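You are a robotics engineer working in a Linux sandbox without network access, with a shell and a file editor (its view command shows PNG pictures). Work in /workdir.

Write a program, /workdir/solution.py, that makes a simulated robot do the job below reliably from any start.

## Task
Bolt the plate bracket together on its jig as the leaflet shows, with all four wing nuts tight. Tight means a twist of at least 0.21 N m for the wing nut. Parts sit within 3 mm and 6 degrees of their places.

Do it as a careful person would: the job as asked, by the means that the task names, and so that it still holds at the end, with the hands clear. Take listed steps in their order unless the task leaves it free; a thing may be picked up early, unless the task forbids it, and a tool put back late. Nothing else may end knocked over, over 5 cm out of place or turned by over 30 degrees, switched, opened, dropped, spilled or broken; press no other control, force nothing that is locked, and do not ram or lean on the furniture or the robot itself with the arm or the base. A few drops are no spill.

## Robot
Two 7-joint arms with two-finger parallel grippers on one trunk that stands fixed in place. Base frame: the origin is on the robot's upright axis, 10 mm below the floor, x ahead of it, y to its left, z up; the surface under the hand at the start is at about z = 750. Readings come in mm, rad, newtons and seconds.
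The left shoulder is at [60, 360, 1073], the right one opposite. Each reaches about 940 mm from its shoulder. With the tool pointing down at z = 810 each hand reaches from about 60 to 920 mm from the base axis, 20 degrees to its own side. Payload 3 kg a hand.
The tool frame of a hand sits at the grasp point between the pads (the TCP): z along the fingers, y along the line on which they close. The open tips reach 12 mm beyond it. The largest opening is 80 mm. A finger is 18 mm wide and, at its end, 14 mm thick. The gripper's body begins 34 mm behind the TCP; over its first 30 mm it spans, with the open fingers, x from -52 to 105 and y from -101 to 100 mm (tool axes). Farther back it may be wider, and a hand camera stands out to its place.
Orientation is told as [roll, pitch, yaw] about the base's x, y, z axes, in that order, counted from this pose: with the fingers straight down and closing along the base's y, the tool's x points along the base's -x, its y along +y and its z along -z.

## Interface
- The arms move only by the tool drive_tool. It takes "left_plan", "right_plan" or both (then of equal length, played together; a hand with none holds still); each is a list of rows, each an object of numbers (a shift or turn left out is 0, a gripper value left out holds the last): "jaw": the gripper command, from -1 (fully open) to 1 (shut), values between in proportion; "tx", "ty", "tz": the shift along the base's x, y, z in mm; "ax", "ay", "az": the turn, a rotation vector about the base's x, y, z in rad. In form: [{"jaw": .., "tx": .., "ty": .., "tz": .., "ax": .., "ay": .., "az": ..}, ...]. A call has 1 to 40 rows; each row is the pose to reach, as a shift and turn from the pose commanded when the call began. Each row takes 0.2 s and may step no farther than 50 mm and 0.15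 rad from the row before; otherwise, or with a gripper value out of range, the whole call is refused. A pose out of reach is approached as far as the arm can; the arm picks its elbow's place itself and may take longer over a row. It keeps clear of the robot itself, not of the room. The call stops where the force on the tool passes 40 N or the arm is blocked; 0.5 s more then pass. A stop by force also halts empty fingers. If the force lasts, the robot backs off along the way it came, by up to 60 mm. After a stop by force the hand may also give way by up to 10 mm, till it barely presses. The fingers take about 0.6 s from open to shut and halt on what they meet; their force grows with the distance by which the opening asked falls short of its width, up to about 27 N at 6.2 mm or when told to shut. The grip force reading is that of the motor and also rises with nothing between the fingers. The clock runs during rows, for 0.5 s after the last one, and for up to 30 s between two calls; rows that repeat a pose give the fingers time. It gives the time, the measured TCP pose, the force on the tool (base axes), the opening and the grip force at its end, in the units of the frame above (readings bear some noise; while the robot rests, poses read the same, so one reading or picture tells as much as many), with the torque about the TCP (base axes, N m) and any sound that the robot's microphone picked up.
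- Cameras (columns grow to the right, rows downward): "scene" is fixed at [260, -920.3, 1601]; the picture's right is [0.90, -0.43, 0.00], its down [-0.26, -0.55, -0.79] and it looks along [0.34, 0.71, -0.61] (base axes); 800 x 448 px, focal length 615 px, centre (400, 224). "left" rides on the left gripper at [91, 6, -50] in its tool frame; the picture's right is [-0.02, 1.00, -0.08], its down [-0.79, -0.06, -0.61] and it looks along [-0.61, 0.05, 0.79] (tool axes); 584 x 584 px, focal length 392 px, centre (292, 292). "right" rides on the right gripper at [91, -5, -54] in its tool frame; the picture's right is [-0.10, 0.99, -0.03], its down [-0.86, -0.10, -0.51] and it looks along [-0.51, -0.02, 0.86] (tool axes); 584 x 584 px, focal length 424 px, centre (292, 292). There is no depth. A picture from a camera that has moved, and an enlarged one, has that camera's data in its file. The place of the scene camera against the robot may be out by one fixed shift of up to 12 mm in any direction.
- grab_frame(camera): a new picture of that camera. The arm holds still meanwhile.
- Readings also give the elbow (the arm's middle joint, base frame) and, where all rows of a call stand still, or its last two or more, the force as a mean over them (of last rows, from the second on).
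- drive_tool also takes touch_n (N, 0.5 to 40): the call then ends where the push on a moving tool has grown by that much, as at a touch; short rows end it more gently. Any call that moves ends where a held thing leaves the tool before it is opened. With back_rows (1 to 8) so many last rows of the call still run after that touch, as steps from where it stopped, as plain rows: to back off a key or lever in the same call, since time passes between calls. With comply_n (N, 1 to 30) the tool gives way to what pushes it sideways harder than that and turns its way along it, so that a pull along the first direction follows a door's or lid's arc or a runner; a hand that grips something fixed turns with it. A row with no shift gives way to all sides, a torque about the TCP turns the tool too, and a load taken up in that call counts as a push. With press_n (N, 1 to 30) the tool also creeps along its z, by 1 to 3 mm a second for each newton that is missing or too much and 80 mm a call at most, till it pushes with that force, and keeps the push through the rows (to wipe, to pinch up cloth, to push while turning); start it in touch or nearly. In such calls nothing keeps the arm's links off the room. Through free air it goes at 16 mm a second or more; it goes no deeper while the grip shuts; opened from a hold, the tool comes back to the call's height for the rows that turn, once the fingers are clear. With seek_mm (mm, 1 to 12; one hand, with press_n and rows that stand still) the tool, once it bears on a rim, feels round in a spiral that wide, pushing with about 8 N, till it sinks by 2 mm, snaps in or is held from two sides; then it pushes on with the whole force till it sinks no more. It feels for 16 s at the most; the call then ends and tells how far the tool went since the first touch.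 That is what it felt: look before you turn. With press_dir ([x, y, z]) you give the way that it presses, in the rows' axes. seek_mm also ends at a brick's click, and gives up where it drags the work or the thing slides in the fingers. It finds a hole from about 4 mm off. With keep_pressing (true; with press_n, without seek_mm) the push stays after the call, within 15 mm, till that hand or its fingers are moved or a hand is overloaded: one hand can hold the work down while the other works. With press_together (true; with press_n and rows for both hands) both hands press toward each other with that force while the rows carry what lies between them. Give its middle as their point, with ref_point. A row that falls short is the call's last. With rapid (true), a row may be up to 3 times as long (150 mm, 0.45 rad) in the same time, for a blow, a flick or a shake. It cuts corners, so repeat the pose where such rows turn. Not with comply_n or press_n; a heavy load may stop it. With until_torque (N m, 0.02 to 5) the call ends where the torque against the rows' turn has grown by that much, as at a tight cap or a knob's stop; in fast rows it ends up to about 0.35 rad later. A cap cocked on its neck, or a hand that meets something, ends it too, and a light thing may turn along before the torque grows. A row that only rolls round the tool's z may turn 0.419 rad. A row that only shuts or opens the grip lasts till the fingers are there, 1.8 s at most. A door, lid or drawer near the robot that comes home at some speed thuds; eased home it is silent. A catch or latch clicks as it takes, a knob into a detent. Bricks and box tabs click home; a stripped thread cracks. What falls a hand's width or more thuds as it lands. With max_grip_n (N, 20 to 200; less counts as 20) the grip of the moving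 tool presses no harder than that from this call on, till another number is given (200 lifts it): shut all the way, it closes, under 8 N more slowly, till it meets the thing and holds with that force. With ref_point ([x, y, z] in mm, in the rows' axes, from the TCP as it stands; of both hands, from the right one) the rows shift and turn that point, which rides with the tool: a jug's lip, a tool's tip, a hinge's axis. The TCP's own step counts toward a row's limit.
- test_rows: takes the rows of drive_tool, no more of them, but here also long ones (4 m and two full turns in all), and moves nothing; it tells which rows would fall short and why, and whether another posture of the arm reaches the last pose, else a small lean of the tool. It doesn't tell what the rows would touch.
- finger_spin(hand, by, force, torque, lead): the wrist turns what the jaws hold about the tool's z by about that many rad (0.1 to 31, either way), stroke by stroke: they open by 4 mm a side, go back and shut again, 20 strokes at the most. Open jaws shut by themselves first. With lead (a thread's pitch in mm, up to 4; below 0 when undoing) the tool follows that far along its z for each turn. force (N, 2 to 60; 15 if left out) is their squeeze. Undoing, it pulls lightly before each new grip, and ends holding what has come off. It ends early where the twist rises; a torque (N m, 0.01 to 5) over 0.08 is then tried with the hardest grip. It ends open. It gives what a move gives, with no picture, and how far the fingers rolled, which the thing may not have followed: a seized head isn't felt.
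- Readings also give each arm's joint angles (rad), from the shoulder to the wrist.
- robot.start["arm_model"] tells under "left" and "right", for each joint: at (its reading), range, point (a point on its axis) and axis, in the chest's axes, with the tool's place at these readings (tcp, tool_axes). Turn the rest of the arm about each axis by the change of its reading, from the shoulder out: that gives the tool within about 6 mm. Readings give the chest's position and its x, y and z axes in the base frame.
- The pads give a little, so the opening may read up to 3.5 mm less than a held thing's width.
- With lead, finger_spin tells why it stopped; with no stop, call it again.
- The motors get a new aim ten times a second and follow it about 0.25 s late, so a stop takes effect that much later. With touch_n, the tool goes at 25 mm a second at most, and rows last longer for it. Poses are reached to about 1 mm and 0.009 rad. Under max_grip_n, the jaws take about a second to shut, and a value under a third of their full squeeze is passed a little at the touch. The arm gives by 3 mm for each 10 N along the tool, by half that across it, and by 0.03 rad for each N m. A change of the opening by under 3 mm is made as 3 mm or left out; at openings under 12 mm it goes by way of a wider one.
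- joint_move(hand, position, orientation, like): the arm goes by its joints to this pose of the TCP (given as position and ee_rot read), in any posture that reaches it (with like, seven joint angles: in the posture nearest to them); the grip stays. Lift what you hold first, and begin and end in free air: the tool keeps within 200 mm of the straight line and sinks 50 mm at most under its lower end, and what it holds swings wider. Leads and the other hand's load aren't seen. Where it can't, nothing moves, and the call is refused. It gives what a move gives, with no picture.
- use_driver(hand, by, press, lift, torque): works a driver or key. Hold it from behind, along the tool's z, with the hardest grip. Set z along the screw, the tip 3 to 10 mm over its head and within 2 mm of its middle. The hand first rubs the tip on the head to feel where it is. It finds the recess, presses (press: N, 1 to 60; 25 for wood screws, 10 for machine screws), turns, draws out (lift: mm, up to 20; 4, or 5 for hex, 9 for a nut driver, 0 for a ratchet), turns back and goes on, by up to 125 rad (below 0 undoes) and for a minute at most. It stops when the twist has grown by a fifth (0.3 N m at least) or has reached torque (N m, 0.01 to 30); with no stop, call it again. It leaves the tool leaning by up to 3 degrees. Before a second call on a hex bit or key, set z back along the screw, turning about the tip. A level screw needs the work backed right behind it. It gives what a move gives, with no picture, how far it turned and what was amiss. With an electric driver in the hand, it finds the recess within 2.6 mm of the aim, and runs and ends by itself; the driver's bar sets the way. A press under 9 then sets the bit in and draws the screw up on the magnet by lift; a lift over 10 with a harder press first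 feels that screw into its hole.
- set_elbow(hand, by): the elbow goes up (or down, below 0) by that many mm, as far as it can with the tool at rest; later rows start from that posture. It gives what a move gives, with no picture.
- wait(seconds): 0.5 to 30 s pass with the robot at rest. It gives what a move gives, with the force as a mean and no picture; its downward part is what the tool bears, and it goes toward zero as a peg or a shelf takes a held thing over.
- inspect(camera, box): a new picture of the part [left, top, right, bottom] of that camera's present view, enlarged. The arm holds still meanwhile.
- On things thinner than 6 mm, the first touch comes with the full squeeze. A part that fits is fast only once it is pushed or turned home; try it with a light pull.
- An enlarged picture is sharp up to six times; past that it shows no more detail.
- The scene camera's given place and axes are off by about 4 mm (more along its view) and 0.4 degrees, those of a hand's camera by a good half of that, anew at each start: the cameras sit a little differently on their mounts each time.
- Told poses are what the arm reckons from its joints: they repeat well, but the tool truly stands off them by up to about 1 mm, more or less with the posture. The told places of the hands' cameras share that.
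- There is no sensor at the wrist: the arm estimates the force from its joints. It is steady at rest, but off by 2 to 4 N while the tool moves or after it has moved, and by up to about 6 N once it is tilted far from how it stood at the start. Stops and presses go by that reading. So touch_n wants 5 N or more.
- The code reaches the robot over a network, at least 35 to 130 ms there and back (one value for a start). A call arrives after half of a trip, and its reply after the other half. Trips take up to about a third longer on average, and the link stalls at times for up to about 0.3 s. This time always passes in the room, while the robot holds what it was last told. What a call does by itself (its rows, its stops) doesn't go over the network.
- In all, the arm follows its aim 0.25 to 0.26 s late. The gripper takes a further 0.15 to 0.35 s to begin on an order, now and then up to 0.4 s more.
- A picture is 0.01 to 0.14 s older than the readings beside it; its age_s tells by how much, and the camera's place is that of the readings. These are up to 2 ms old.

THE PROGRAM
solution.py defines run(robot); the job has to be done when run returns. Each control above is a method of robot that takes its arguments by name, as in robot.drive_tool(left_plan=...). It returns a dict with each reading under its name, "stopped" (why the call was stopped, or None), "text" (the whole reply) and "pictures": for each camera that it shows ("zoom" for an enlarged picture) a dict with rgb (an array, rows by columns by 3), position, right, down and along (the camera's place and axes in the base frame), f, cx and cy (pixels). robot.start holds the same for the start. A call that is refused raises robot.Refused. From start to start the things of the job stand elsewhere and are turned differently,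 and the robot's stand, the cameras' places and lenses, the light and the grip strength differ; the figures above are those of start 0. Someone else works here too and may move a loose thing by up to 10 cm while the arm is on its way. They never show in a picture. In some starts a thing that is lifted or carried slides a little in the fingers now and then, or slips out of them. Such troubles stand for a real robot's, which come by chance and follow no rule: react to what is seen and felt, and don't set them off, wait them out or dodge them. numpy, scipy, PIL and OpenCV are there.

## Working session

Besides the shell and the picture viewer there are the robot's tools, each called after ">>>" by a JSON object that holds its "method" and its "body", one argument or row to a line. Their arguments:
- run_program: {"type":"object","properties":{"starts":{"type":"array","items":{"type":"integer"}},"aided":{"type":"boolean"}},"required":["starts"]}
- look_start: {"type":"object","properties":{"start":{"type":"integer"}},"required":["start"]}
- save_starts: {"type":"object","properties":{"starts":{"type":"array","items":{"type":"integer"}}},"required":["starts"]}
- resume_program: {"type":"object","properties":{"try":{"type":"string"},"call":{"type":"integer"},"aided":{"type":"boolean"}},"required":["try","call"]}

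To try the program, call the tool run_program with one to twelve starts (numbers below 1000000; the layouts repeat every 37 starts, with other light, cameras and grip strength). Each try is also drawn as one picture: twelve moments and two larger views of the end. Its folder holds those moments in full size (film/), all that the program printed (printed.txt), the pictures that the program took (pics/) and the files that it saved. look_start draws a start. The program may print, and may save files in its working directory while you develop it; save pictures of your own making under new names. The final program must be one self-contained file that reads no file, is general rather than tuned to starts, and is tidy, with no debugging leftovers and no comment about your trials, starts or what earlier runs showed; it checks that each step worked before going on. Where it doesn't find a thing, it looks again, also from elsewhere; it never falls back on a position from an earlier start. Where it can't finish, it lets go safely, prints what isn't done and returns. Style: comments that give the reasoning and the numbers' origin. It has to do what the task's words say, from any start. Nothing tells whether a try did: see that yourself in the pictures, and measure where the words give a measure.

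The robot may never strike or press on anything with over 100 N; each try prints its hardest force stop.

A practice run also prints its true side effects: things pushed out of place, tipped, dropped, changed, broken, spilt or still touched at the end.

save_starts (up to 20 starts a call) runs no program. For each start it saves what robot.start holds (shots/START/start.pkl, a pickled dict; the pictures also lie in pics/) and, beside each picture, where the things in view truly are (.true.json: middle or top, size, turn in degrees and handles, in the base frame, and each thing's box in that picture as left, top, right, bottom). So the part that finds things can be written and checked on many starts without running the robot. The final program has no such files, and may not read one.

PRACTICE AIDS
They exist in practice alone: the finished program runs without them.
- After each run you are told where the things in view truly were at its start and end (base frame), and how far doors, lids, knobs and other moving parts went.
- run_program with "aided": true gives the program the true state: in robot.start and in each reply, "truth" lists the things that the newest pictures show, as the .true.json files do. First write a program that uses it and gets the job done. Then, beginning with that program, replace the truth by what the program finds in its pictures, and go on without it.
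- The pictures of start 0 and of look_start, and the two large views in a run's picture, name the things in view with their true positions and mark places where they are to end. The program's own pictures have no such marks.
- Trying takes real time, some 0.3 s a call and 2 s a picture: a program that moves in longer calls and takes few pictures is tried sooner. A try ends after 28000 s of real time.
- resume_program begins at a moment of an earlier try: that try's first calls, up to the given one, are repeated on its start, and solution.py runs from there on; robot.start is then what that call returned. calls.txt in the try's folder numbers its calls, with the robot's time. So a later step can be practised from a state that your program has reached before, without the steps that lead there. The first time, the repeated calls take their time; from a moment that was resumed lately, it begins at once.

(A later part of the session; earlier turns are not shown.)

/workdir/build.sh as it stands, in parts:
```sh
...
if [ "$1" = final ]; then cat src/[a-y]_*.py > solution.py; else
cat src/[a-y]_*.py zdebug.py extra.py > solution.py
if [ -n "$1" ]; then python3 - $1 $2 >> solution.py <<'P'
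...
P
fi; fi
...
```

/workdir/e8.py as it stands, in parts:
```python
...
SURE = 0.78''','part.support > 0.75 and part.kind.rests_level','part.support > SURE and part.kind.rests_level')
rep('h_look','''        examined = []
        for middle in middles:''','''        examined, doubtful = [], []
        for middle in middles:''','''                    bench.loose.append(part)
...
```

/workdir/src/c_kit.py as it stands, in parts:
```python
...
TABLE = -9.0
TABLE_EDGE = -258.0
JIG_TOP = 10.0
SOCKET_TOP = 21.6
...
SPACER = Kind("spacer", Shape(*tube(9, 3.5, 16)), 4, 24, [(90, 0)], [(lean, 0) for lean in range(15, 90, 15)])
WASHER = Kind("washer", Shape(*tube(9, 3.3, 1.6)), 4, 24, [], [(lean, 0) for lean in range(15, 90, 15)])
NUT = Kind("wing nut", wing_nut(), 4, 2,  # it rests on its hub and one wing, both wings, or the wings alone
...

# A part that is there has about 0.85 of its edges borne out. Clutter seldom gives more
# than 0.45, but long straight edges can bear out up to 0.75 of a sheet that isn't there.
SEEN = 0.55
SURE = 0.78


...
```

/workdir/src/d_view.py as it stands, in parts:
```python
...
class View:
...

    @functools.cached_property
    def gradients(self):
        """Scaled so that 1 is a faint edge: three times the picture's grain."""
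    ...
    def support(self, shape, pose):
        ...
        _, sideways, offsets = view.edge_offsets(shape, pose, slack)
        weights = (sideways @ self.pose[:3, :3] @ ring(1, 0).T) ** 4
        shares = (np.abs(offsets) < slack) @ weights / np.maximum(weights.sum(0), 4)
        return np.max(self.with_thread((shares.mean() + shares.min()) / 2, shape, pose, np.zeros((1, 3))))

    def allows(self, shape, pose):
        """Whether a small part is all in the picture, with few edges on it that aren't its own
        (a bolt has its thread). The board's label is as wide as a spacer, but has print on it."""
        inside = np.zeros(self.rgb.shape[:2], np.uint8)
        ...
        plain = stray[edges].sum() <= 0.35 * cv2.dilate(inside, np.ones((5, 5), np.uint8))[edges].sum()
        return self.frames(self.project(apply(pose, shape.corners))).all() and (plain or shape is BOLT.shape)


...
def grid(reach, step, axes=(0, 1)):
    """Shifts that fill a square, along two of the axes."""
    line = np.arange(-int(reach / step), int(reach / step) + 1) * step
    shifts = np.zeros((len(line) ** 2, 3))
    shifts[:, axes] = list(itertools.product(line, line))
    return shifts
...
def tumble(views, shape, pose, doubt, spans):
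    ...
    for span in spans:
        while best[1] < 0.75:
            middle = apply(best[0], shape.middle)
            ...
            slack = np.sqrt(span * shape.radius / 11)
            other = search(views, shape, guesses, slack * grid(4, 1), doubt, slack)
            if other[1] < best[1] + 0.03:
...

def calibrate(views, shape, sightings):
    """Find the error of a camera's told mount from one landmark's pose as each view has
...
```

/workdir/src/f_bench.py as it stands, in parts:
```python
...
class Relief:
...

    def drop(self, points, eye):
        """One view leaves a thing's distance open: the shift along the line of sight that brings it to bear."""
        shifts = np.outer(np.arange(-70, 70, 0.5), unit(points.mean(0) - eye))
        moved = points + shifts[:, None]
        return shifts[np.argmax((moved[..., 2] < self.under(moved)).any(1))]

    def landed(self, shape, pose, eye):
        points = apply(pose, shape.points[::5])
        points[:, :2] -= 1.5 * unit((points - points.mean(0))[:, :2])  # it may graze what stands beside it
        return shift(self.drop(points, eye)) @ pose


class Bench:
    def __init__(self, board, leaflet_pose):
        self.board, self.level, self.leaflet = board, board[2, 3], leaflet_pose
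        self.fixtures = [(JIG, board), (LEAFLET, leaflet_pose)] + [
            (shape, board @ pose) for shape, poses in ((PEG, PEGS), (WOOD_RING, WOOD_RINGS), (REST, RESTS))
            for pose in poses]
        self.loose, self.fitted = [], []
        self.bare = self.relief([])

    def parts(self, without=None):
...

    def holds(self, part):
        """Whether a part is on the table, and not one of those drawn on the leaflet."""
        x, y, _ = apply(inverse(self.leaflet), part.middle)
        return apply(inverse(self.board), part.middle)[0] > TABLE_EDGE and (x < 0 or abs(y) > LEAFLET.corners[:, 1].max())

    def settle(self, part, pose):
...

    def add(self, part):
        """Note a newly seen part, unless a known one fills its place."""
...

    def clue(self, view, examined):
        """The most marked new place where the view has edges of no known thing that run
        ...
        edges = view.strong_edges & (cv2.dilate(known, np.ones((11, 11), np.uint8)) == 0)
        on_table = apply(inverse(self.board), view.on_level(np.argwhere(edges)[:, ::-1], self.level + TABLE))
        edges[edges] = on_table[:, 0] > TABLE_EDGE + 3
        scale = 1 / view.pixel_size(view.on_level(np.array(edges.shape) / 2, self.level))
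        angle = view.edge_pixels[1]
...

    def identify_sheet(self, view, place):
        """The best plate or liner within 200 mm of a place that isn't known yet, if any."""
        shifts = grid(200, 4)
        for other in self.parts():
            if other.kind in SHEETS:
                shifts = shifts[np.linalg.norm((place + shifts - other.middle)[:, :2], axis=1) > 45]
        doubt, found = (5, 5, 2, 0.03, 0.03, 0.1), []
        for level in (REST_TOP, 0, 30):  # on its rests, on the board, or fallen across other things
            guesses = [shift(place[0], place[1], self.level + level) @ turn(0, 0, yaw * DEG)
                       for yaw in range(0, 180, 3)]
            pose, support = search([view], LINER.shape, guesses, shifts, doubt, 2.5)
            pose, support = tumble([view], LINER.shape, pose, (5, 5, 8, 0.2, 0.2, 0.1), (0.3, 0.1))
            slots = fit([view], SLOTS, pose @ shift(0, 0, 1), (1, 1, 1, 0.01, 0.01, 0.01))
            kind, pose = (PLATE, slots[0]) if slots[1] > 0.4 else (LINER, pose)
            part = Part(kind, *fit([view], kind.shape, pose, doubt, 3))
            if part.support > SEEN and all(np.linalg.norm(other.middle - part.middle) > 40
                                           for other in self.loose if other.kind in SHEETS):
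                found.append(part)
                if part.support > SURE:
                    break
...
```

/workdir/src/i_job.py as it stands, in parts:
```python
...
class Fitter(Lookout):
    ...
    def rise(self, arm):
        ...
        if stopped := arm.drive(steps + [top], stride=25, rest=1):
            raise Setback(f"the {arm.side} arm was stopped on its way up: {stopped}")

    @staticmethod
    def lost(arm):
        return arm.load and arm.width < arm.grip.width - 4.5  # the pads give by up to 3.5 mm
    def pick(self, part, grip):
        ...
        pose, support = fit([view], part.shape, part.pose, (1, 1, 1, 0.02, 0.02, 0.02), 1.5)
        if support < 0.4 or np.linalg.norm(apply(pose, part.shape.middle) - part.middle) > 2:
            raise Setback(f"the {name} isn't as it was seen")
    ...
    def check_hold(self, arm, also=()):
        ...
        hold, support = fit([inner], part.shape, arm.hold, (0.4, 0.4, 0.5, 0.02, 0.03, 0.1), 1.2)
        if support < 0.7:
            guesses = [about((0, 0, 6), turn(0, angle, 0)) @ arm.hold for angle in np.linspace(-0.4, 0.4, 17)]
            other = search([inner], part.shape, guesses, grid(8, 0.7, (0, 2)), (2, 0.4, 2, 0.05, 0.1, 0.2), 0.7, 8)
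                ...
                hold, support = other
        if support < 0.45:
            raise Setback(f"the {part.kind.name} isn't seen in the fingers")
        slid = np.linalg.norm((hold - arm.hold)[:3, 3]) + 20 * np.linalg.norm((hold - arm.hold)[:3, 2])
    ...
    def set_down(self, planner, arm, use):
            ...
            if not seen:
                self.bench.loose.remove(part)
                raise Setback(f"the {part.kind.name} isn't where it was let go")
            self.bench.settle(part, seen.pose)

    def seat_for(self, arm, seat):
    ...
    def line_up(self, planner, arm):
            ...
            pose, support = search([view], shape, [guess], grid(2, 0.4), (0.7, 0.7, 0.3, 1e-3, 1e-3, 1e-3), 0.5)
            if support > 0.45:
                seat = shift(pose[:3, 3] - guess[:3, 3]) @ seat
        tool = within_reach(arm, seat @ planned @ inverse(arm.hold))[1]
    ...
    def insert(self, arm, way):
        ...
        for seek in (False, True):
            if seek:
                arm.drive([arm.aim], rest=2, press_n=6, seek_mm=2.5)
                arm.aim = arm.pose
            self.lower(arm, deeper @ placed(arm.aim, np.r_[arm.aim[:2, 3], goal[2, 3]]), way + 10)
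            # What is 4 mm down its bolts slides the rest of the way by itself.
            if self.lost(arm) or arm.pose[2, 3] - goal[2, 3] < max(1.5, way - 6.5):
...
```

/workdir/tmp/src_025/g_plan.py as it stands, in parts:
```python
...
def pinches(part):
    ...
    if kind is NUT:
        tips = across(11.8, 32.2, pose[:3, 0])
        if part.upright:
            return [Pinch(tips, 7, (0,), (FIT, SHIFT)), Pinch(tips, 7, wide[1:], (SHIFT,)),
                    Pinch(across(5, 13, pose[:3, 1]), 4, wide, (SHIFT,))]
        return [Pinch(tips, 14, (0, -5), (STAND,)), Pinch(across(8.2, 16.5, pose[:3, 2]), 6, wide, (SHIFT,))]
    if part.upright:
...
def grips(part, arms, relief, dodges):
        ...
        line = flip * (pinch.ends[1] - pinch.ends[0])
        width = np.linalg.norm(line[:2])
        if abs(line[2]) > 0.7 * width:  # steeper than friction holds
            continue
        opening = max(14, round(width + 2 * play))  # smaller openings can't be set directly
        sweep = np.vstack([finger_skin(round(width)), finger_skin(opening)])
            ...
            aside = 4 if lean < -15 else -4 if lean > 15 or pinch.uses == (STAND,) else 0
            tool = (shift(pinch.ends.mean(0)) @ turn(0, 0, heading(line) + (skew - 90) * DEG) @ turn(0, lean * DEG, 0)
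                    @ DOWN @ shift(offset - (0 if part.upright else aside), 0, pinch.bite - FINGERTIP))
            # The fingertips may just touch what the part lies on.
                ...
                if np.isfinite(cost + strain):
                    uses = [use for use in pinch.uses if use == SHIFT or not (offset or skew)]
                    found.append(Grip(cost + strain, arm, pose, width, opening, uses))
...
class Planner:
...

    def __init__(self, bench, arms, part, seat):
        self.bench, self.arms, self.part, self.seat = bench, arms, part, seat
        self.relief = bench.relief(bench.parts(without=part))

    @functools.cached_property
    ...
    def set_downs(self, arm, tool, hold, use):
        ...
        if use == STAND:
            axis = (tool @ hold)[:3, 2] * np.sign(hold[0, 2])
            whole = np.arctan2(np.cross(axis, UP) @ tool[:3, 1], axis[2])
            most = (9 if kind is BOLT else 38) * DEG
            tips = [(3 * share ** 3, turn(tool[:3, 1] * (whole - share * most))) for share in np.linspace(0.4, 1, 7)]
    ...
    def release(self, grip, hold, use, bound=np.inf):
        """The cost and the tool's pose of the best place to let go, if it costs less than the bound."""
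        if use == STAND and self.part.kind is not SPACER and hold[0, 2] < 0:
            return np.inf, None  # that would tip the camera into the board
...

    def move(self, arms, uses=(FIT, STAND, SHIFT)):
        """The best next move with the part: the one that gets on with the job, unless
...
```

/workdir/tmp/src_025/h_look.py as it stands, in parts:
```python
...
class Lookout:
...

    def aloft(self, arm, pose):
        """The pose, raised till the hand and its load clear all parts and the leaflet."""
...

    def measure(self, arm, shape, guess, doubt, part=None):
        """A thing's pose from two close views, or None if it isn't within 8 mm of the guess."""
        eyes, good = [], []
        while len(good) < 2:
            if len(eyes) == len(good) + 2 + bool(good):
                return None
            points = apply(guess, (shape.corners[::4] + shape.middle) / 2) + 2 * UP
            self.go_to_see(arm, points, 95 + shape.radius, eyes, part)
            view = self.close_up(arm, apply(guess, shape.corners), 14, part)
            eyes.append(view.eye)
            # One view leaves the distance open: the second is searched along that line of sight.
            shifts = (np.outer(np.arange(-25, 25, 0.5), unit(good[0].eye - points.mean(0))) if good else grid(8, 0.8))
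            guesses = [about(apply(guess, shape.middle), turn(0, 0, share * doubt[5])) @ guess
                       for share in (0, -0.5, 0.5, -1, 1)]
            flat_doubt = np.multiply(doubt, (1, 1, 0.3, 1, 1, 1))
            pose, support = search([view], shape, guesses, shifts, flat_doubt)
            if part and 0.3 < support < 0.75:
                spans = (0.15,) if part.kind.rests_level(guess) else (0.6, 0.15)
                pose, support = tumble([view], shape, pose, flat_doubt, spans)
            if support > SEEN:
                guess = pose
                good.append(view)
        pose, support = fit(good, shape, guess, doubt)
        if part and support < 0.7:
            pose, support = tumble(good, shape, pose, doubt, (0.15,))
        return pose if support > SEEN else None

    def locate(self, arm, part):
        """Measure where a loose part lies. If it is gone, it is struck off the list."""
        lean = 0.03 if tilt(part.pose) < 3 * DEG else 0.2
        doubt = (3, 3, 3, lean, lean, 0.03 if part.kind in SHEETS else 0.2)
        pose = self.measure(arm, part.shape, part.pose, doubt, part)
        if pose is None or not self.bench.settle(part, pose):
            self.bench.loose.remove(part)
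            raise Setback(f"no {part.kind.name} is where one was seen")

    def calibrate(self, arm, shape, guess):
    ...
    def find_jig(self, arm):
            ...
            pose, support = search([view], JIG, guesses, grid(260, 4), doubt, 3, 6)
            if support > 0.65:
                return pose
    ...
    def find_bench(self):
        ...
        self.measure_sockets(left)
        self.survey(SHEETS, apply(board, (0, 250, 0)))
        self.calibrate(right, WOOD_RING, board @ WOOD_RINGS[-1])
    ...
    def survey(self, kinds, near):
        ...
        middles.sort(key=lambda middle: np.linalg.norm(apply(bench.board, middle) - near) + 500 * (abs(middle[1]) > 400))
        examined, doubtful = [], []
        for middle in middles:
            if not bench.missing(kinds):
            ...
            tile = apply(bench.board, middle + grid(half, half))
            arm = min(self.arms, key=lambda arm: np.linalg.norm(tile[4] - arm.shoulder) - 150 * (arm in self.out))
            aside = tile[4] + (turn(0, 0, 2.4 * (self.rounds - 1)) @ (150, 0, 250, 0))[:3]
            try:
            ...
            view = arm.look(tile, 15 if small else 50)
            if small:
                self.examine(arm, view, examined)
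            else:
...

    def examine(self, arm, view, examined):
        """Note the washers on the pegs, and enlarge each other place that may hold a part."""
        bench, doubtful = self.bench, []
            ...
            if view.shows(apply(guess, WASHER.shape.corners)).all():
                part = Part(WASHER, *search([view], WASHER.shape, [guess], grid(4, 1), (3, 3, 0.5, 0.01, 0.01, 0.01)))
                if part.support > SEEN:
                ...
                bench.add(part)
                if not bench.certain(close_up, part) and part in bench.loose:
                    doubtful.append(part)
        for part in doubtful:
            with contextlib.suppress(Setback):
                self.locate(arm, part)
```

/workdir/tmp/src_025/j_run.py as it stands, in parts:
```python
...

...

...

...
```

View /workdir/tmp/a.png

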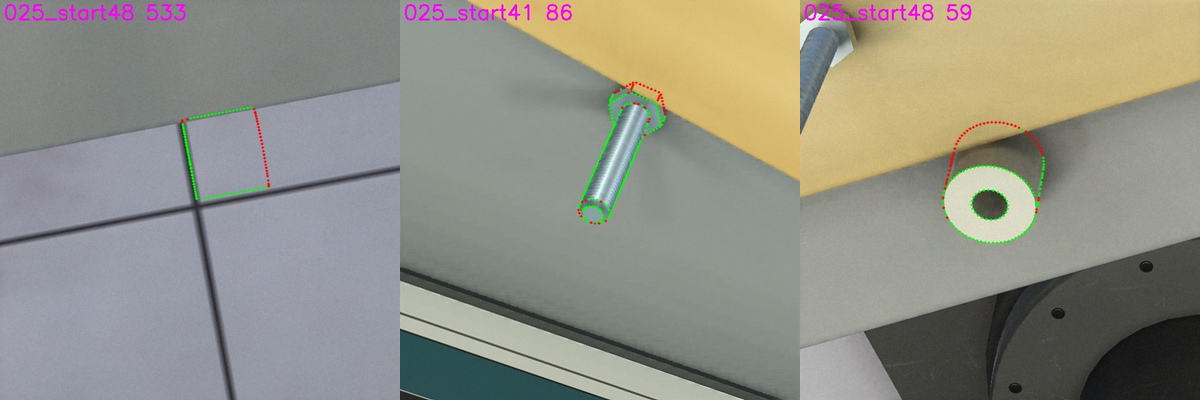

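```bash
cd /workdir && cat > p1.py <<'E'
from ed import *
rep('d_view','''        weights = (sideways @ self.pose[:3, :3] @ ring(1, 0).T) ** 4
        shares = (np.abs(offsets) < slack) @ weights / np.maximum(weights.sum(0), 4)
''','''        borne = np.abs(offsets) < slack
        share = borne.sum() / max(len(borne), 20)
        points, tangents = shape.edges(pose, self.eye)
        seen, every = ((across @ self.pose[:3, :3] @ ring(1, 0).T) ** 4
                       for across in (sideways, unit(np.cross(tangents, points - self.eye))))
        shares = share + (borne - share) @ seen / np.maximum(every.sum(0), 1)  # hidden edges count as average
''')
cut('f_bench','    def drop(self','class Bench','''    def drop(self, points, eye):
        """One view leaves a thing's distance open: the shift along the line of sight that brings it
        to bear on what lies under its middle."""
        shifts = np.outer(np.arange(-70, 70, 0.5), unit(points.mean(0) - eye))
        moved = np.vstack([np.r_[points[:, :2].mean(0), points[:, 2].min()], points]) + shifts[:, None]
        sunk = moved[..., 2] < self.under(moved)
        free = np.flatnonzero(~sunk[:sunk[:, 0].argmax()].any(1))
        return shifts[free[-1]] if len(free) else np.zeros(3)

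    def landed(self, shape, pose, eye):
        points = apply(pose, shape.points[::5])
        points[:, :2] -= 1.5 * unit((points - points.mean(0))[:, :2])  # it may graze what stands beside it
        return shift(self.drop(points, eye)) @ pose


''')
rep('f_bench','''        return apply(inverse(self.board), part.middle)[0] > TABLE_EDGE and (x < 0 or abs(y) > LEAFLET.corners[:, 1].max())
''','''        return self.on_table(part.middle) and (x < 0 or abs(y) > LEAFLET.corners[:, 1].max())
''','''    def holds(self''','''    def on_table(self, points):
        x, y, _ = apply(inverse(self.board), points).T
        return (x > TABLE_EDGE) & (np.abs(y) < TABLE_END)

    def holds(self''','''        on_table = apply(inverse(self.board), view.on_level(np.argwhere(edges)[:, ::-1], self.level + TABLE))
        edges[edges] = on_table[:, 0] > TABLE_EDGE + 3
''','''        edges[edges] = self.on_table(view.on_level(np.argwhere(edges)[:, ::-1], self.level + TABLE))
''')
rep('c_kit','TABLE_EDGE = -258.0\n','TABLE_EDGE = -255.0\nTABLE_END = 580.0\n')
E
python3 p1.py; export OMP_NUM_THREADS=1 OPENBLAS_NUM_THREADS=1; python3 t11.py | sed 's/np.float64//g';  python3 t9.py 025_start41:86,82,151,156,100,234,250,253,318 025_start48:59,533 025_start50:72,73,90,81,137; grep -h "identify -> " runs/025*/log.txt | sed -E 's/.*-> \[ *//' | awk '{y=$2; if (y>540||y<-540) print $1,$2}' | tr '\n' ';'
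```

```text
bolt 159 [0.637 0.725 0.889] [0.505 0.668 0.85 ] [('39', 83, (0.64), (0.5))]
bolt_held 28 [0.604 0.716 0.775] [0.554 0.632 0.725] []
jig 12 [0.638 0.647 0.829] [0.617 0.631 0.814] []
leaflet 6 [0.731 0.739 0.824] [0.717 0.721 0.81 ] []
liner 36 [0.754 0.762 0.934] [0.557 0.641 0.932] []
liner_held 6 [0.764 0.77  0.892] [0.657 0.66  0.881] []
plate 94 [0.712 0.764 0.884] [0.484 0.637 0.838] [('42', 180, (0.82), (0.48))]
plate_held 13 [0.739 0.746 0.803] [0.683 0.684 0.759] []
ring 38 [0.733 0.828 0.977] [0.264 0.684 0.967] [('39', 89, (0.73), (0.26)), ('39', 90, (0.8), (0.29))]
socket 118 [0.602 0.643 0.786] [0.546 0.594 0.762] [('37', 123, (0.61), (0.55)), ('42', 114, (0.64), (0.55))]
spacer 182 [0.602 0.774 0.942] [0.272 0.701 0.92 ] [('39', 87, (0.6), (0.27)), ('39', 88, (0.77), (0.53)), ('45', 102, (0.64), (0.51)), ('47', 91, (0.61), (0.53))]
spacer_held 37 [0.856 0.872 0.945] [0.823 0.864 0.934] []
tip 40 [0.673 0.676 0.767] [0.559 0.596 0.689] []
washer 174 [0.609 0.714 0.919] [0.23  0.645 0.893] [('39', 89, (0.7), (0.25)), ('44', 59, (0.61), (0.24)), ('44', 69, (0.61), (0.23)), ('47', 89, (0.91), (0.33)), ('47', 91, (0.82), (0.31))]
washer_held 22 [0.922 0.93  0.972] [0.894 0.898 0.954] []
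wing nut 77 [0.754 0.784 0.865] [0.709 0.741 0.816] []
wing nut_held 17 [0.843 0.884 0.916] [0.811 0.814 0.861] []
025_start41 82 [120. -99.   8.] None bolt [ 112.4 -118.8   -8.8] t0.7 y35.7 0.71  7.6
025_start41 86 [ 129. -118.    8.] bolt bolt [ 113.9 -119.9   -8.5] t0.4 y36.7 0.78  6.8
025_start41 100 [174. -53.   8.] bolt None 6.1
025_start41 151 [-26. -39.   8.] None bolt [ -3.9 -37.3  27. ] t97.6 y-176.9 0.64  8.3
025_start41 156 [-40. -48.   8.] None bolt [ -7.  -37.5  25.8] t85.2 y173.0 0.55  7.1
025_start41 234 [144. 155.   8.] None washer [142.7 158.1   1.9] t66.9 y-80.8 0.59  6.5
025_start41 250 [-213.   41.    8.] None None 8.2
025_start41 253 [-211.  -35.    8.] spacer washer [-228.4  -49.5    4.2] t75.3 y-0.1 1.00  8.1
025_start41 318 [-111.  101.    8.] None None 6.8
025_start48 59 [-234. -288.    8.] spacer spacer [-234.  -285.9   -8.7] t0.6 y3.2 0.76  1.9
025_start48 533 [-65. 624.   8.] None None 1.6
025_start50 72 [ 115. -298.    8.] None bolt [ 112.4 -291.6    2.7] t103.1 y-45.9 0.73  9.5
025_start50 73 [ 137. -321.    8.] None bolt [ 114.3 -289.8   -2.5] t95.2 y-50.1 0.69  8.9
025_start50 81 [-109. -102.    8.] None None 6.8
025_start50 90 [ 133. -310.    8.] None bolt [ 114.1 -289.2   -0.7] t98.0 y-51.0 0.64  8.4
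025_start50 137 [145. 105.   8.] None washer [143.1  85.6   0.2] t79.9 y179.6 0.57  7.3
16 109.9
81.39 604.6;174.9 604.55;153.45 604.17;-142.14 621.75;-51.96 609.25;34.11 608.62;-233.64 614.35;79.58 604.59;178.13 604.74;154.09 603.69;-141.91 622.28;-52.08 609.43;34.37 608.41;-212.36 624.59;38.44 -647.94;43.39 -718.76;33.1 621.19;-54.19 611.58;-144.86 631.97;-143.03 607.52;-232.06 610.05;72.71 603.89;174.05 604.29;-3.58 605.11;152.56 602.21;-241.92 606.16;-157.23 607.21;-65.42 623.66;23.73 602.58;65. 600.08;165.88 602.45;139.84 600.83;-240.18 613.39;-150.31 675.55;-150.64 609.07;-239.22 612.85;-150.27 673.6;-151.72 608.59;-51.4 609.86;33.1 609.2;104.16 608.45;103.15 684.78;16.98 597.17;
```

```bash
cd /workdir && cat > p1.py <<'E'
from ed import *
# ---- seeing
rep('c_kit','''WASHER = Kind("washer", Shape(*tube(9, 3.3, 1.6)), 4, 24, [], [(lean, 0) for lean in range(15, 90, 15)])''','''WASHER = Kind("washer", Shape(*tube(9, 3.3, 1.6)), 4, 24, [], [(lean, 0) for lean in range(15, 75, 15)])''',
'''# A part that is there has about 0.85 of its edges borne out. Clutter seldom gives more
# than 0.45, but long straight edges can bear out up to 0.75 of a sheet that isn't there.
SEEN = 0.55
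SURE = 0.78
''','''# A part that is there has about 0.85 of its edges borne out; clutter seldom gives more than 0.45.
HINTED, SEEN, SURE = 0.38, 0.5, 0.72
''')
rep('d_view','''        """Whether a small part is all in the picture, with few edges on it that aren't its own
        (a bolt has its thread). The board's label is as wide as a spacer, but has print on it."""''',
'''        """Whether a small part is all in the picture, isn't seen edge-on (any two lines look like
        that) and has few edges on it that aren't its own. Only a bolt has more: its thread."""''',
'''        return self.frames(self.project(apply(pose, shape.corners))).all() and (plain or shape is BOLT.shape)
''','''        return (self.frames(self.project(apply(pose, shape.corners))).all() and (plain or shape is BOLT.shape)
                and inside.sum() * self.pixel_size(pose[:3, 3]) ** 2 > 100)
''','''    @functools.cached_property
    def edge_distances''','''    def masked(self, mask):
        """The view with the edges under a mask left out of any search."""
        view = View(self.rgb, self.focal, self.centre, self.pose, self.screens)
        view.gradients, view.edge_pixels = self.gradients, (self.edge_pixels[0] & (mask == 0), self.edge_pixels[1])
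        return view

    @functools.cached_property
    def edge_distances''','''        while best[1] < 0.75:''','''        while best[1] < SURE:''',
'''slack * grid(4, 1), doubt''','''slack * grid(3, 1, range(1 + len(views))), doubt''',
'''    """Shifts that fill a square, along two of the axes."""''','''    """Shifts that fill a square or a cube along the axes."""''',
'''    shifts = np.zeros((len(line) ** 2, 3))
    shifts[:, axes] = list(itertools.product(line, line))''','''    shifts = np.zeros((len(line) ** len(axes), 3))
    shifts[:, axes] = list(itertools.product(line, repeat=len(axes)))''')
cut('f_bench','    def clue(self','        edges[edges] =','''    def strike(self, part):
        """Forget a part that isn't where it was."""
        (self.fitted if part in self.fitted else self.loose).remove(part)
        self.last_loss, self.searched = part.middle, False

    def unexplained(self, view):
        """The view without the edges of the known things."""
        known, label = np.zeros((2, *view.rgb.shape[:2]), np.uint8)
        for shape, pose in [(BOARD, self.board)] + self.things(self.parts()) + view.screens:
            bears = shape in (BOARD, JIG, PLATE.shape, LINER.shape)  # something may lie on these
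            view.fill(known, shape.solids[bears:], pose)
            if bears:
                view.trace(known, shape, pose, 0 if shape is BOARD else 2, 1)
        view.fill(label, [[LABEL]], self.board)
        if label.any():  # its print is black
            known |= label & (view.rgb.max(2) < 0.4 * np.percentile(view.rgb.max(2)[label > 0], 80))
        return view.masked(cv2.dilate(known, np.ones((11, 11), np.uint8)))

    def clue(self, view, examined):
        """The most marked new place where the view has edges of no known thing that run
        in more than one direction (shadows of long things run in one), or None."""
        edges = self.unexplained(view).strong_edges
''')
rep('f_bench','''        self.loose, self.fitted = [], []
''','''        self.loose, self.fitted = [], []
        self.last_loss, self.searched = apply(board, (-60, -400, 0)), False  # a search starts among the pegs
''','''    def holds(self''','''    def on_jig(self, part):
        x, y, _ = apply(inverse(self.board) @ part.pose, part.shape.points).T
        return np.any((np.abs(x) < 40) & (np.abs(y) < 115))

    def holds(self''')
cut('f_bench','    def identify_sheet',None,'''    def identify_sheet(self, view, place):
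        """The best fit of a missing plate or liner within 200 mm of a place, if there is any."""
        view, doubt, found = self.unexplained(view), (5, 5, 2, 0.03, 0.03, 0.1), []
        for level in (REST_TOP, 0, 30, 50):  # on its rests, on the board, or fallen across other things
            guesses = [shift(*place[:2], self.level + level) @ turn(0, 0, yaw * DEG) for yaw in range(0, 180, 3)]
            pose, support = search([view], LINER.shape, guesses, grid(200, 4), doubt, 2.5)
            if support < SURE:
                pose, support = tumble([view], LINER.shape, pose, (5, 5, 8, 0.2, 0.2, 0.1), (0.4, 0.1))
            slots = fit([view], SLOTS, pose @ shift(0, 0, 1), (1, 1, 1, 0.01, 0.01, 0.01))
            kind, pose = (PLATE, slots[0]) if slots[1] > HINTED else (LINER, pose)
            part = Part(kind, *fit([view], kind.shape, pose, doubt, 3), view.eye)
            if part.support > SEEN and self.missing([kind]) and self.holds(part) and self.is_new(part):
                found.append(part)
                if part.certain:
                    break
        return max(found, key=lambda part: part.support, default=None)


''')
cut('f_bench','    def add(self','    def strike','''    def is_new(self, part):
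        return all(np.linalg.norm((other.middle - part.middle) * (1, 1, 3)) > max(9, part.shape.radius / 3)
                   for other in self.parts() if other.kind is part.kind)

    def add(self, part):
        """Note a newly seen part, unless a known one fills its place."""
        if self.is_new(part):
            self.settle(part, part.pose)
            self.loose.append(part)

''')
rep('f_bench','''np.linalg.norm((other.middle - part.middle) * (1, 1, 3)) > max(9, part.shape.radius / 3)''','''np.linalg.norm(other.middle - part.middle) > 8 + part.shape.radius / 8''')
cut('h_look','    def measure(self','    def calibrate','''    def measure(self, arm, shape, guess, doubt, part=None):
        """A thing's pose from two close views, or None if it isn't within 8 mm of the guess."""
        eyes, good = [], []
        while len(good) < 2:
            if len(eyes) == len(good) + 2 + bool(good):
                return None
            middle = apply(guess, shape.middle)
            # One view leaves the distance open: the next is searched along that line of sight.
            earlier = good[0].eye if good else part and part.eye
            shifts = [] if good else [grid(8, 0.8)]
            if earlier is not None:
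                shifts.append(np.outer(np.arange(-25, 25, 0.5), unit(earlier - middle)))
            self.go_to_see(arm, (apply(guess, shape.corners[::4]) + middle) / 2 + 2 * UP, 95 + shape.radius, eyes, part)
            views = good + [self.close_up(arm, apply(guess, shape.corners), 16, part)]
            eyes.append(views[-1].eye)
            guesses = [about(middle, turn(0, 0, share * doubt[5] + end)) @ guess for share in (0, -0.5, 0.5, -1, 1)
                       for end in (0, np.pi)[:1 + shape.ragged(guess)]]  # a bolt's ends are easily mistaken
            leeway = np.multiply(doubt, (1, 1, 1 if good else 0.3, 1, 1, 1))
            pose, support = search(views, shape, guesses, np.vstack(shifts), leeway)
            if part and 0.25 < support < SURE:
                spans = (0.15,) if part.kind.rests_level(guess) and support > SEEN else (0.5, 0.15)
                pose, support = tumble(views, shape, pose, leeway, spans)
            if support > SEEN and views[-1].support(shape, pose) > SEEN:
                guess, good = pose, views
        return fit(good, shape, guess, doubt, 1)[0]

    def locate(self, arm, part):
        """Measure where a loose part lies. If it is gone, it is struck off the list."""
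        lean = 0.03 if tilt(part.pose) < 3 * DEG else 0.2
        doubt = (3, 3, 3, lean, lean, 0.03 if part.kind in SHEETS else 0.2)
        pose, part.eye = self.measure(arm, part.shape, part.pose, doubt, part), None
        if pose is None or not self.bench.settle(part, pose):
            self.bench.strike(part)
            raise Setback(f"no {part.kind.name} is where one was seen")

''')
rep('h_look','if support > 0.65:','if support > 0.6:','''        self.survey(SHEETS, apply(board, (0, 250, 0)))''','''        self.survey(SHEETS, apply(board, (0, 250, 0)))''','''        examined, doubtful = [], []
''','''        examined = []
''')
cut('h_look','''            if small:
                self.examine''','    def examine','''            for part in self.examine(arm, view, examined) if small else self.sheets_in(view, tile[4]):
                with contextlib.suppress(Setback):
                    self.locate(arm, part)

    def sheets_in(self, view, place):
        """Note the plates and the liner in a view. Gives the doubtful ones."""
        doubtful = []
        while self.bench.missing(SHEETS) and (part := self.bench.identify_sheet(view, place)):
            self.bench.loose.append(part)
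            doubtful += [] if part.certain else [part]
        return doubtful

''')
rep('h_look','''and enlarge each other place that may hold a part."""''','''and enlarge each other place that may hold a part. Gives the doubtful ones."""''',
'''not bench.certain(close_up, part) and''','''not part.certain and''','''        for part in doubtful:
            with contextlib.suppress(Setback):
                self.locate(arm, part)
''','''        return doubtful
''','''(3, 3, 0.5, 0.01, 0.01, 0.01)))''','''(3, 3, 0.5, 0.01, 0.01, 0.01)), view.eye)''')
# ---- planning
rep('g_plan','Pinch(tips, 14, (0, -5), (STAND,))','Pinch(tips, 14, (0,), (STAND,))',
'''        return [Pinch(tips, 14, (0,), (STAND,)), Pinch(across(8.2, 16.5, pose[:3, 2]), 6, wide, (SHIFT,))]
''','''        return [Pinch(tips, 14, (0,), (STAND,)), Pinch(tips, 7, wide, (SHIFT,)),
                Pinch(across(8.2, 16.5, pose[:3, 2]), 6, wide, (SHIFT,)), hub]
''','''            return [Pinch(tips, 7, (0,), (FIT, SHIFT)), Pinch(tips, 7, wide[1:], (SHIFT,)),
                    Pinch(across(5, 13, pose[:3, 1]), 4, wide, (SHIFT,))]
''','''            return [Pinch(tips, 7, (0,), (FIT, SHIFT)), Pinch(tips, 7, wide[1:], (SHIFT,)), hub]
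''','''        tips = across(11.8, 32.2, pose[:3, 0])
''','''        tips, hub = across(11.8, 32.2, pose[:3, 0]), Pinch(across(4, 13, pose[:3, 1]), 3, wide, (SHIFT,))
''',
'''        width = np.linalg.norm(line[:2])
        if abs(line[2]) > 0.7 * width:  # steeper than friction holds
            continue
''','''        slope = np.arcsin(unit(line)[2])
        cant = np.clip(slope - np.clip(slope, -20 * DEG, 20 * DEG), -18 * DEG, 18 * DEG)  # the hand's body is wide
        width = np.linalg.norm(line) * np.cos(slope - cant)
        if abs(slope - cant) > 35 * DEG:  # steeper than friction holds
            continue
''','''@ turn(0, 0, heading(line) + (skew - 90) * DEG) @ turn(0, lean * DEG, 0)
                    @ DOWN @ shift(''','''@ turn(0, 0, heading(line) + (skew - 90) * DEG) @ turn(cant, 0, 0)
                    @ turn(0, lean * DEG, 0) @ DOWN @ shift(''','''if use == SHIFT or not (offset or skew)]''','''if use == SHIFT or not (offset or skew or cant)]''',
'''            axis = (tool @ hold)[:3, 2] * np.sign(hold[0, 2])
            whole = np.arctan2(np.cross(axis, UP) @ tool[:3, 1], axis[2])
''','''            axis = (tool @ hold)[:3, 2] * (np.sign(hold[0, 2]) if kind is SPACER else 1)
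            whole = np.arctan2(abs(np.cross(axis, UP) @ tool[:3, 1]), axis[2])
            whole = min(whole, 92 * DEG) if kind is NUT else whole  # from upside down it takes several goes
''','''is not SPACER and hold[0, 2] < 0:''','''is not SPACER and hold[0, 2] < -0.2:''',
'''    def __init__(self, bench, arms, part, seat):
        self.bench, self.arms, self.part, self.seat = bench, arms, part, seat
        self.relief = bench.relief(bench.parts(without=part))
''','''    def __init__(self, bench, arms, part, seat, others=None):
        self.bench, self.arms, self.part, self.seat = bench, arms, part, seat
        self.relief = bench.relief(bench.parts(without=part) if others is None else others)
''')
# ---- handling
rep('i_job','''            raise Setback(f"the {arm.side} arm was stopped on its way up: {stopped}")
''','''            raise Setback(f"the {arm.side} arm was stopped on its way up: {stopped}")
        if np.abs(arm.error(top) / AIM_STEP).max() > 1.7:  # a search for a hole leaves the commanded pose elsewhere
            arm.aim = arm.pose
''','if support < 0.4 or','if support < HINTED or','''        if support < 0.7:
''','''        if support < 0.65:
''','''        if support < 0.45:
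            raise Setback(f"the {part.kind.name} isn't seen in''','''        if support < HINTED:
            raise Setback(f"the {part.kind.name} isn't seen in''','''            if support > 0.45:
''','''            if support > HINTED:
''','''        if support < 0.45:
            raise Setback("the wing''','''        if support < HINTED:
            raise Setback("the wing''','''                self.bench.loose.remove(part)
                raise Setback(f"the {part.kind.name} isn't where it was let go")
            self.bench.settle(part, seen.pose)
''','''                self.bench.strike(part)
                raise Setback(f"the {part.kind.name} isn't where it was let go")
            self.bench.settle(part, seen.pose)
            part.eye = seen.eye
''','''            if seek:
                arm.drive([arm.aim], rest=2, press_n=6, seek_mm=2.5)
                arm.aim = arm.pose
            self.lower(arm, deeper @ placed(arm.aim, np.r_[arm.aim[:2, 3], goal[2, 3]]), way + 10)
''','''            if not seek or arm.drive([arm.aim], rest=2, press_n=6, seek_mm=2.5):
                self.lower(arm, deeper @ placed(arm.aim, np.r_[arm.aim[:2, 3], goal[2, 3]]), way + 10)
''')
cut('j_run','    def choose(self','    def slack_nuts','''    def plan(self, part, arms, others=None):
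        """A planner for a part and its best move: a part that isn't wanted now is only shifted."""
        kind, seat = self.open_steps()[0]
        planner = Planner(self.bench, self.arms, part, seat, others)
        return planner, planner.move(arms, (FIT, STAND, SHIFT) if part.kind is kind else (SHIFT,))

    def candidates(self, kind):
        """Groups of parts that may be moved next, the most urgent first: what has fallen
        onto the jig, the parts of the wanted kind, and what keeps the fingers from those."""
        loose = self.bench.loose
        wanted = [part for part in loose if part.kind is kind]
        yield [part for part in loose if self.bench.on_jig(part) and part.kind in SHEETS]
        yield [part for part in loose if self.bench.on_jig(part)]
        yield [part for part in wanted if part.staged]
        yield wanted
        for part in wanted:
            if self.plan(part, self.arms, self.bench.fitted)[1].grip:
                gaps = {other: np.linalg.norm(apply(other.pose, other.shape.points) - part.middle, axis=1).min()
                        for other in loose if other is not part}
                yield from ([other] for other in sorted(gaps, key=gaps.get) if gaps[other] < 60)

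    def choose(self, kind, seat):
        """The part to look at closely and move next, and the arm for that."""
        for parts in self.candidates(kind):
            for part in parts:
                if part.kind is kind and np.linalg.norm((part.pose - self.bench.board @ seat)[:3, 3]) < 8:
                    return part, self.arm_at(seat)
            moves = [move for move in (self.plan(part, self.arms)[1] for part in parts) if move.grip]
            if moves:
                move = min(moves, key=lambda move: move.cost + np.linalg.norm((move.part.pose - self.bench.board)[:2, 3]) / 999)
                return move.part, move.grip.arm
            for part in parts:
                if part.eye is not None:  # a closer look may still show a way to take it
                    return part, self.nearest_arm(part.middle)
        for part in [part for part in self.bench.loose if part.kind is kind]:
            self.bench.strike(part)  # so that it is looked for afresh
        raise Setback(f"no {kind.name} was found that can be taken")

    def advance(self):
        """Make one move toward the first open step: find a part, measure it, and fit it or set it down."""
        bench, (kind, seat) = self.bench, self.open_steps()[0]
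        if self.touched in bench.loose:
            with contextlib.suppress(Setback):
                self.locate(self.nearest_arm(self.touched.middle), self.touched)
        self.touched = None
        if not (bench.searched and any(part.kind is kind for part in bench.loose)):
            near = bench.last_loss
            self.survey(SHEETS, near)
            self.survey(SMALL_PARTS, near)
            bench.last_loss, bench.searched = near, True
        part, arm = self.choose(kind, seat)
        self.locate(arm, part)
        if part.kind is kind and seated(kind, part.pose, self.seat_for(arm, seat)):
            return self.note_fitted(part, seat)
        planner, move = self.plan(part, [arm])
        if move.grip is None:
            raise Setback(f"the {part.kind.name} can't be taken as it lies")
        self.touched = part
        self.pick(part, move.grip)
        self.touched = None
        if move.use == FIT:
            return self.fit(planner, arm)
        return self.set_down(planner, arm, move.use)

    def empty_hands(self):
        """After a setback: lift the hand clear and set down what it holds."""
        for arm in list(self.out):
            part = arm.load
            if part and arm.width < 1:
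                part.pose, arm.load = arm.pose @ arm.hold, None
                seat = self.bench.board @ self.open_steps()[0][1]
                if np.linalg.norm((part.pose - seat)[:2, 3]) < 3:  # it may have fallen into place
                    part.pose = seat
                else:
                    self.bench.strike(part)
            self.rise(arm)
            if arm.load:
                self.set_down(Planner(self.bench, self.arms, part, self.open_steps()[0][1]), arm, SHIFT)

    def check_stack(self):
        """See that what can be knocked off the jig is still in place: the bolts till a plate
        is on them, and the nuts. What has come off counts as lost."""
        fitted = self.bench.fitted
        for part in [part for part in fitted if part.kind is NUT or len(fitted) <= BOLT.count]:
            arm = self.arm_at(part.seat)
            pose = self.measure(arm, part.shape, part.pose, (3, 3, 2, 0.05, 0.05, 1.2 if part.kind is NUT else 0.2), part)
            if pose is not None and seated(part.kind, pose, self.seat_for(arm, part.seat)):
                part.pose = pose
            else:
                self.bench.strike(part)

''')
rep('j_run','''        self.last_seen = None  # where a part was last handled: a search starts there
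''','''        self.touched = None  # a part that the fingers may have pushed
''')
rep('h_look','''            arm = min(self.arms, key=lambda arm: np.linalg.norm(tile[4] - arm.shoulder) - 150 * (arm in self.out))
''','''            arm = self.nearest_arm(tile[4])
''','''    def aloft(self''','''    def nearest_arm(self, point):
        return min(self.arms, key=lambda arm: np.linalg.norm(point - arm.shoulder) - 150 * (arm in self.out))

    def aloft(self''')
rep('g_plan','def move(self, arms, uses=(FIT, STAND, SHIFT)):','def move(self, arms, uses):')
# ---- debug
rep('zdebug.py',"j.last_seen=s['board'][:3,3]","j.bench.searched=True","def __init__(s,r): s.r=r;","def __init__(s,r): D.rng=np.random.default_rng(int(abs(r.start['left_position'][0]*1000+r.start['pictures']['left']['f']*77))+D.seed);s.r=r;",
"stop=None;","stop=None; drop={}; seed=0; loaded=None; fuse=0;",
"            D.calls+=1;r=getattr(s.r,n)(**k);D.sim=r.get('time_s',D.sim)\n",
"""            key='left_plan' if 'left_plan' in k else 'right_plan';arm=D.job and D.job.arms[key=='right_plan'];r=None
            if n=='drive_tool' and arm.load and set(k)=={key} and arm.width>1 and 'jaw' not in k[key][0]:
                if D.loaded is not arm.grip: D.loaded=arm.grip;D.fuse=D.rng.integers(3,32) if D.rng.random()<D.drop.get(arm.load.kind.name,0) else 9999
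                if D.fuse<len(k[key]) and 'start_nut' not in [e.name for e in traceback.extract_stack()]:
                    rows=k[key][:D.fuse+3];rows[max(0,D.fuse-2)]['jaw']=1-max(arm.width+12,20)/40;D.calls+=2;D.fuse=9999
                    s.r.drive_tool(**{key:rows});r=s.r.drive_tool(**{key:[{'jaw':1},{'jaw':1}]});r['stopped']='INJECTED'
                D.fuse-=len(k[key])
            if r is None: D.calls+=1;r=getattr(s.r,n)(**k)
            D.sim=r.get('time_s',D.sim)
""","    log('!!',*a);builtins.print('[%d]'%D.calls,*a)","    log('!!',*a)\n    if not a[0].startswith('Trying'): builtins.print('[%d]'%D.calls,*a)")
E
python3 p1.py && ./build.sh; cat > t12.py <<'E'
exec(open('/workdir/dev.py').read())
import re
def one(name):
    r=Run(name);cs=sorted({int(l.split()[0]) for l in open(f'runs/{name}/log.txt') if 'identify_sheet' in l and int(l.split()[0])<60});out=[]
    b=r.bench(0);b.loose=[]
    for c in cs:
        v=r.view(c);place=v.on_level((292,292),b.level);t=time.time()
        while b.missing(SHEETS) and (p:=b.identify_sheet(v,place)):
            b.loose.append(p);out.append('%d %s %s %.2f'%(c,p.kind.name,r.bd(p.pose),p.support))
        out.append('%.0fs'%(time.time()-t))
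    return name[-2:]+' '+' | '.join(out)
from multiprocessing import Pool
for o in Pool(2).map(one,['025_start%d'%n for n in (37,38,39,40,41,42,43,44,45,47,48,50)],1): print(o)
E
export OMP_NUM_THREADS=1 OPENBLAS_NUM_THREADS=1; python3 t12.py | sed -E 's/ +/ /g'; cat runs/025_start39/printed.txt | tail -3
```

```text
2004 solution.py
37 35 liner [-37.7 202.1 13.9] t0.1 y83.5 0.95 | 35 plate [-40.7 315.4 13. ] t0.2 y95.7 0.83 | 9s | 37 plate [-135.6 3.4 13.2] t0.3 y-178.5 0.93 | 1s
38 35 plate [-37.9 304.5 13.8] t1.3 y84.7 0.78 | 35 liner [-39.4 202.8 14.5] t0.4 y73.2 0.94 | 9s | 37 plate [-135. -0.1 13.9] t0.5 y-179.9 0.97 | 1s
39 35 plate [-36.7 313.9 14.5] t1.0 y87.4 0.85 | 35 liner [-35.2 200.9 15.1] t0.2 y69.7 0.83 | 10s | 37 plate [-137.7 -1.9 13.7] t0.6 y-0.9 0.97 | 1s
40 35 plate [-37.6 316.3 14.2] t0.7 y93.7 0.86 | 35 liner [-44.5 201.4 14.3] t0.4 y77.2 0.98 | 10s | 37 plate [-134.9 0.9 13.3] t0.9 y180.0 0.96 | 1s
41 35 liner [-40.2 198.9 15.7] t0.3 y76.7 0.98 | 35 plate [-39. 307.3 14.9] t0.7 y81.5 0.87 | 10s | 37 plate [-134.5 0.2 13.7] t1.0 y-0.1 0.97 | 1s
42 35 plate [-43.4 305.8 14.2] t0.4 y91.4 0.93 | 35 liner [-44.8 202.5 14.6] t0.4 y84.8 0.93 | 10s | 37 plate [-135. -0.3 14.3] t1.0 y-179.9 0.98 | 2s
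43 35 liner [-38.5 199.9 12.4] t1.4 y98.1 0.86 | 35 plate [-36.7 315.6 14.2] t0.7 y104.3 0.76 | 10s | 37 plate [-134.3 0.1 13. ] t0.5 y0.0 0.95 | 1s | 0s
44 35 plate [-35.2 308.9 13.9] t0.7 y69.6 0.86 | 35 liner [-42.6 196.3 14. ] t0.7 y66.7 0.75 | 35 plate [-136.7 4.8 21.4] t5.8 y2.3 0.76 | 10s | 0s
45 35 liner [-36.7 205.3 11.7] t1.2 y100.4 0.87 | 35 plate [-40.7 307.5 13.4] t0.2 y107.9 0.87 | 10s | 37 plate [-134.9 0.1 13.3] t0.4 y179.8 0.96 | 2s
47 35 plate [-36.8 309.4 14.6] t0.5 y79.4 0.92 | 35 plate [-135.7 -1.4 13.1] t0.2 y180.0 0.86 | 35 liner [-43.8 203.9 14.5] t0.5 y68.1 0.79 | 4s | 0s
48 35 liner [-39.5 203. 15. ] t0.4 y91.0 0.93 | 35 plate [-41.9 307.1 15. ] t0.5 y75.0 0.88 | 35 plate [-136.3 0.5 14.6] t0.2 y1.0 0.90 | 8s | 0s
50 35 liner [-45.5 199.5 15.3] t0.8 y83.4 1.00 | 35 plate [-36. 308.1 14.9] t0.1 y108.9 0.79 | 10s | 37 plate [-133.7 0.2 9.7] t3.8 y179.7 0.75 | 2s
TypeError: <lambda>() takes 3 positional arguments but 4 were given

[449] fitted 15 real 1137
```

```bash
cd /workdir && grep choose runs/025_start37/log.txt | tail -4; cat > extra.py <<'E'
D.stop=lambda j,k,s: D.sim>5000
E
./build.sh 025_start37 $(grep choose runs/025_start37/log.txt | tail -1 | awk '{print $1}')
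```

```text
 542 1024.4  choose washer [90.  48.6]
 560 1061.3  choose washer [90.  48.6]
 577 1092.0  choose wing nut [-90.   50.2]
 595 1135.1  choose wing nut [-90.   50.2]
2005 solution.py
```

>>> {"method": "resume_program", "body": {
  "try": "025_start37",
  "call": 595
}}

```text
start 37: the program crashed; ended at 1135 s after 0 calls; force stops 0; side effects: none; picture: runs/026_start37/film.png
truly, at the start (base frame, mm): slim bracket plate middle [661.0, 45.0, 768.0], turned 86.0 degrees; grey felt liner middle [779.0, 233.0, 769.0], turned 168.0 degrees; slim bracket plate middle [787.0, 346.0, 768.0], turned 180.0 degrees; long bolt middle [781.0, -261.0, 772.0], turned 5.0 degrees; white spacer middle [776.0, -341.0, 760.0], turned 27.0 degrees; wide washer middle [694.0, -132.0, 763.0], turned -75.0 degrees; long bolt middle [838.0, -283.0, 772.0], turned -4.0 degrees; white spacer middle [585.0, -257.0, 760.0], turned -120.0 degrees; wide washer middle [688.0, -190.0, 763.0], turned 97.0 degrees; long bolt middle [589.0, -180.0, 772.0], turned 27.0 degrees; white spacer middle [864.0, -148.0, 760.0], turned 98.0 degrees; wide washer middle [682.0, -248.0, 763.0], turned 72.0 degrees; long bolt middle [738.0, -106.0, 772.0], turned -83.0 degrees; white spacer middle [843.0, -336.0, 760.0], turned -103.0 degrees; wide washer middle [676.0, -304.0, 763.0], turned -98.0 degrees; wing nut middle [599.0, -332.0, 759.0], turned 22.0 degrees
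truly, at the end (base frame, mm): slim bracket plate middle [796.0, 28.0, 776.0], turned 84.0 degrees; grey felt liner middle [796.0, 28.0, 780.0], turned 84.0 degrees; slim bracket plate middle [795.0, 29.0, 800.0], turned 84.0 degrees; white spacer middle [787.0, -61.0, 790.0], turned 38.0 degrees; wing nut middle [601.0, -331.0, 759.0], turned 22.0 degrees; wing nut middle [593.0, -132.0, 761.0], turned 101.0 degrees; wing nut middle [560.0, -279.0, 759.0], turned 52.0 degrees; wing nut middle [538.0, -224.0, 751.0], turned 123.0 degrees; bracket kit board middle [736.0, 35.0, 755.0], turned -96.0 degrees; bracket jig middle [796.0, 29.0, 763.0], turned -96.0 degrees; label middle [669.0, -677.0, 819.0], turned -96.0 degrees; label feeder middle [709.0, -681.0, 781.0], turned -96.0 degrees; mailer left inner wall middle [630.0, -830.0, 745.0], turned to -0.0 degrees (shut 90.0, open 0.0); mailer left wall top middle [630.0, -864.0, 745.0], turned to -0.0 degrees (shut 90.0, open 0.0); mailer left front ear middle [543.0, -908.0, 745.0], turned to -0.0 degrees (shut 90.0, open 0.0); bracket leaflet middle [1037.0, -24.0, 876.0], turned -98.0 degrees
truly, parts that move: mailer left inner wall turns from 90 (shut) to 0 (open) degrees: -0 at the start, -0 to -0 on the way, -0 at the end; mailer left wall top turns from 90 (shut) to 0 (open) degrees: -0 at the start, -0 to -0 on the way, -0 at the end; mailer left front ear turns from 90 (shut) to 0 (open) degrees: -0 at the start, -0 to -0 on the way, -0 at the end
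[595]  in __init__
    def __init__(s,r): D.rng=np.random.default_rng(int(abs(r.start['left_position'][0]*1000+r.start['pictures']['left']['f']*77))+D.seed);s.r=r;s.start=r.start;s.Refused=r.Refused
                                                                                            ~~~~~~~~~~~~~~~~~~~^^^^^^^^
KeyError: 'left'

Traceback (most recent call last):
  File "solution.py", line 2003, in run
    print('fitted',len(D.job.bench.fitted),'real %.0f'%(time.time()-D.t0))
                       ^^^^^^^^^^^
AttributeError: 'NoneType' object has no attribute 'bench'
```

```bash
cd /workdir && sed -i "s/r.start\['pictures'\]\['left'\]\['f'\]\*77/sum(p['f'] for p in r.start['pictures'].values())*77/" zdebug.py && ./build.sh 025_start37 595
```

```text
2005 solution.py
```

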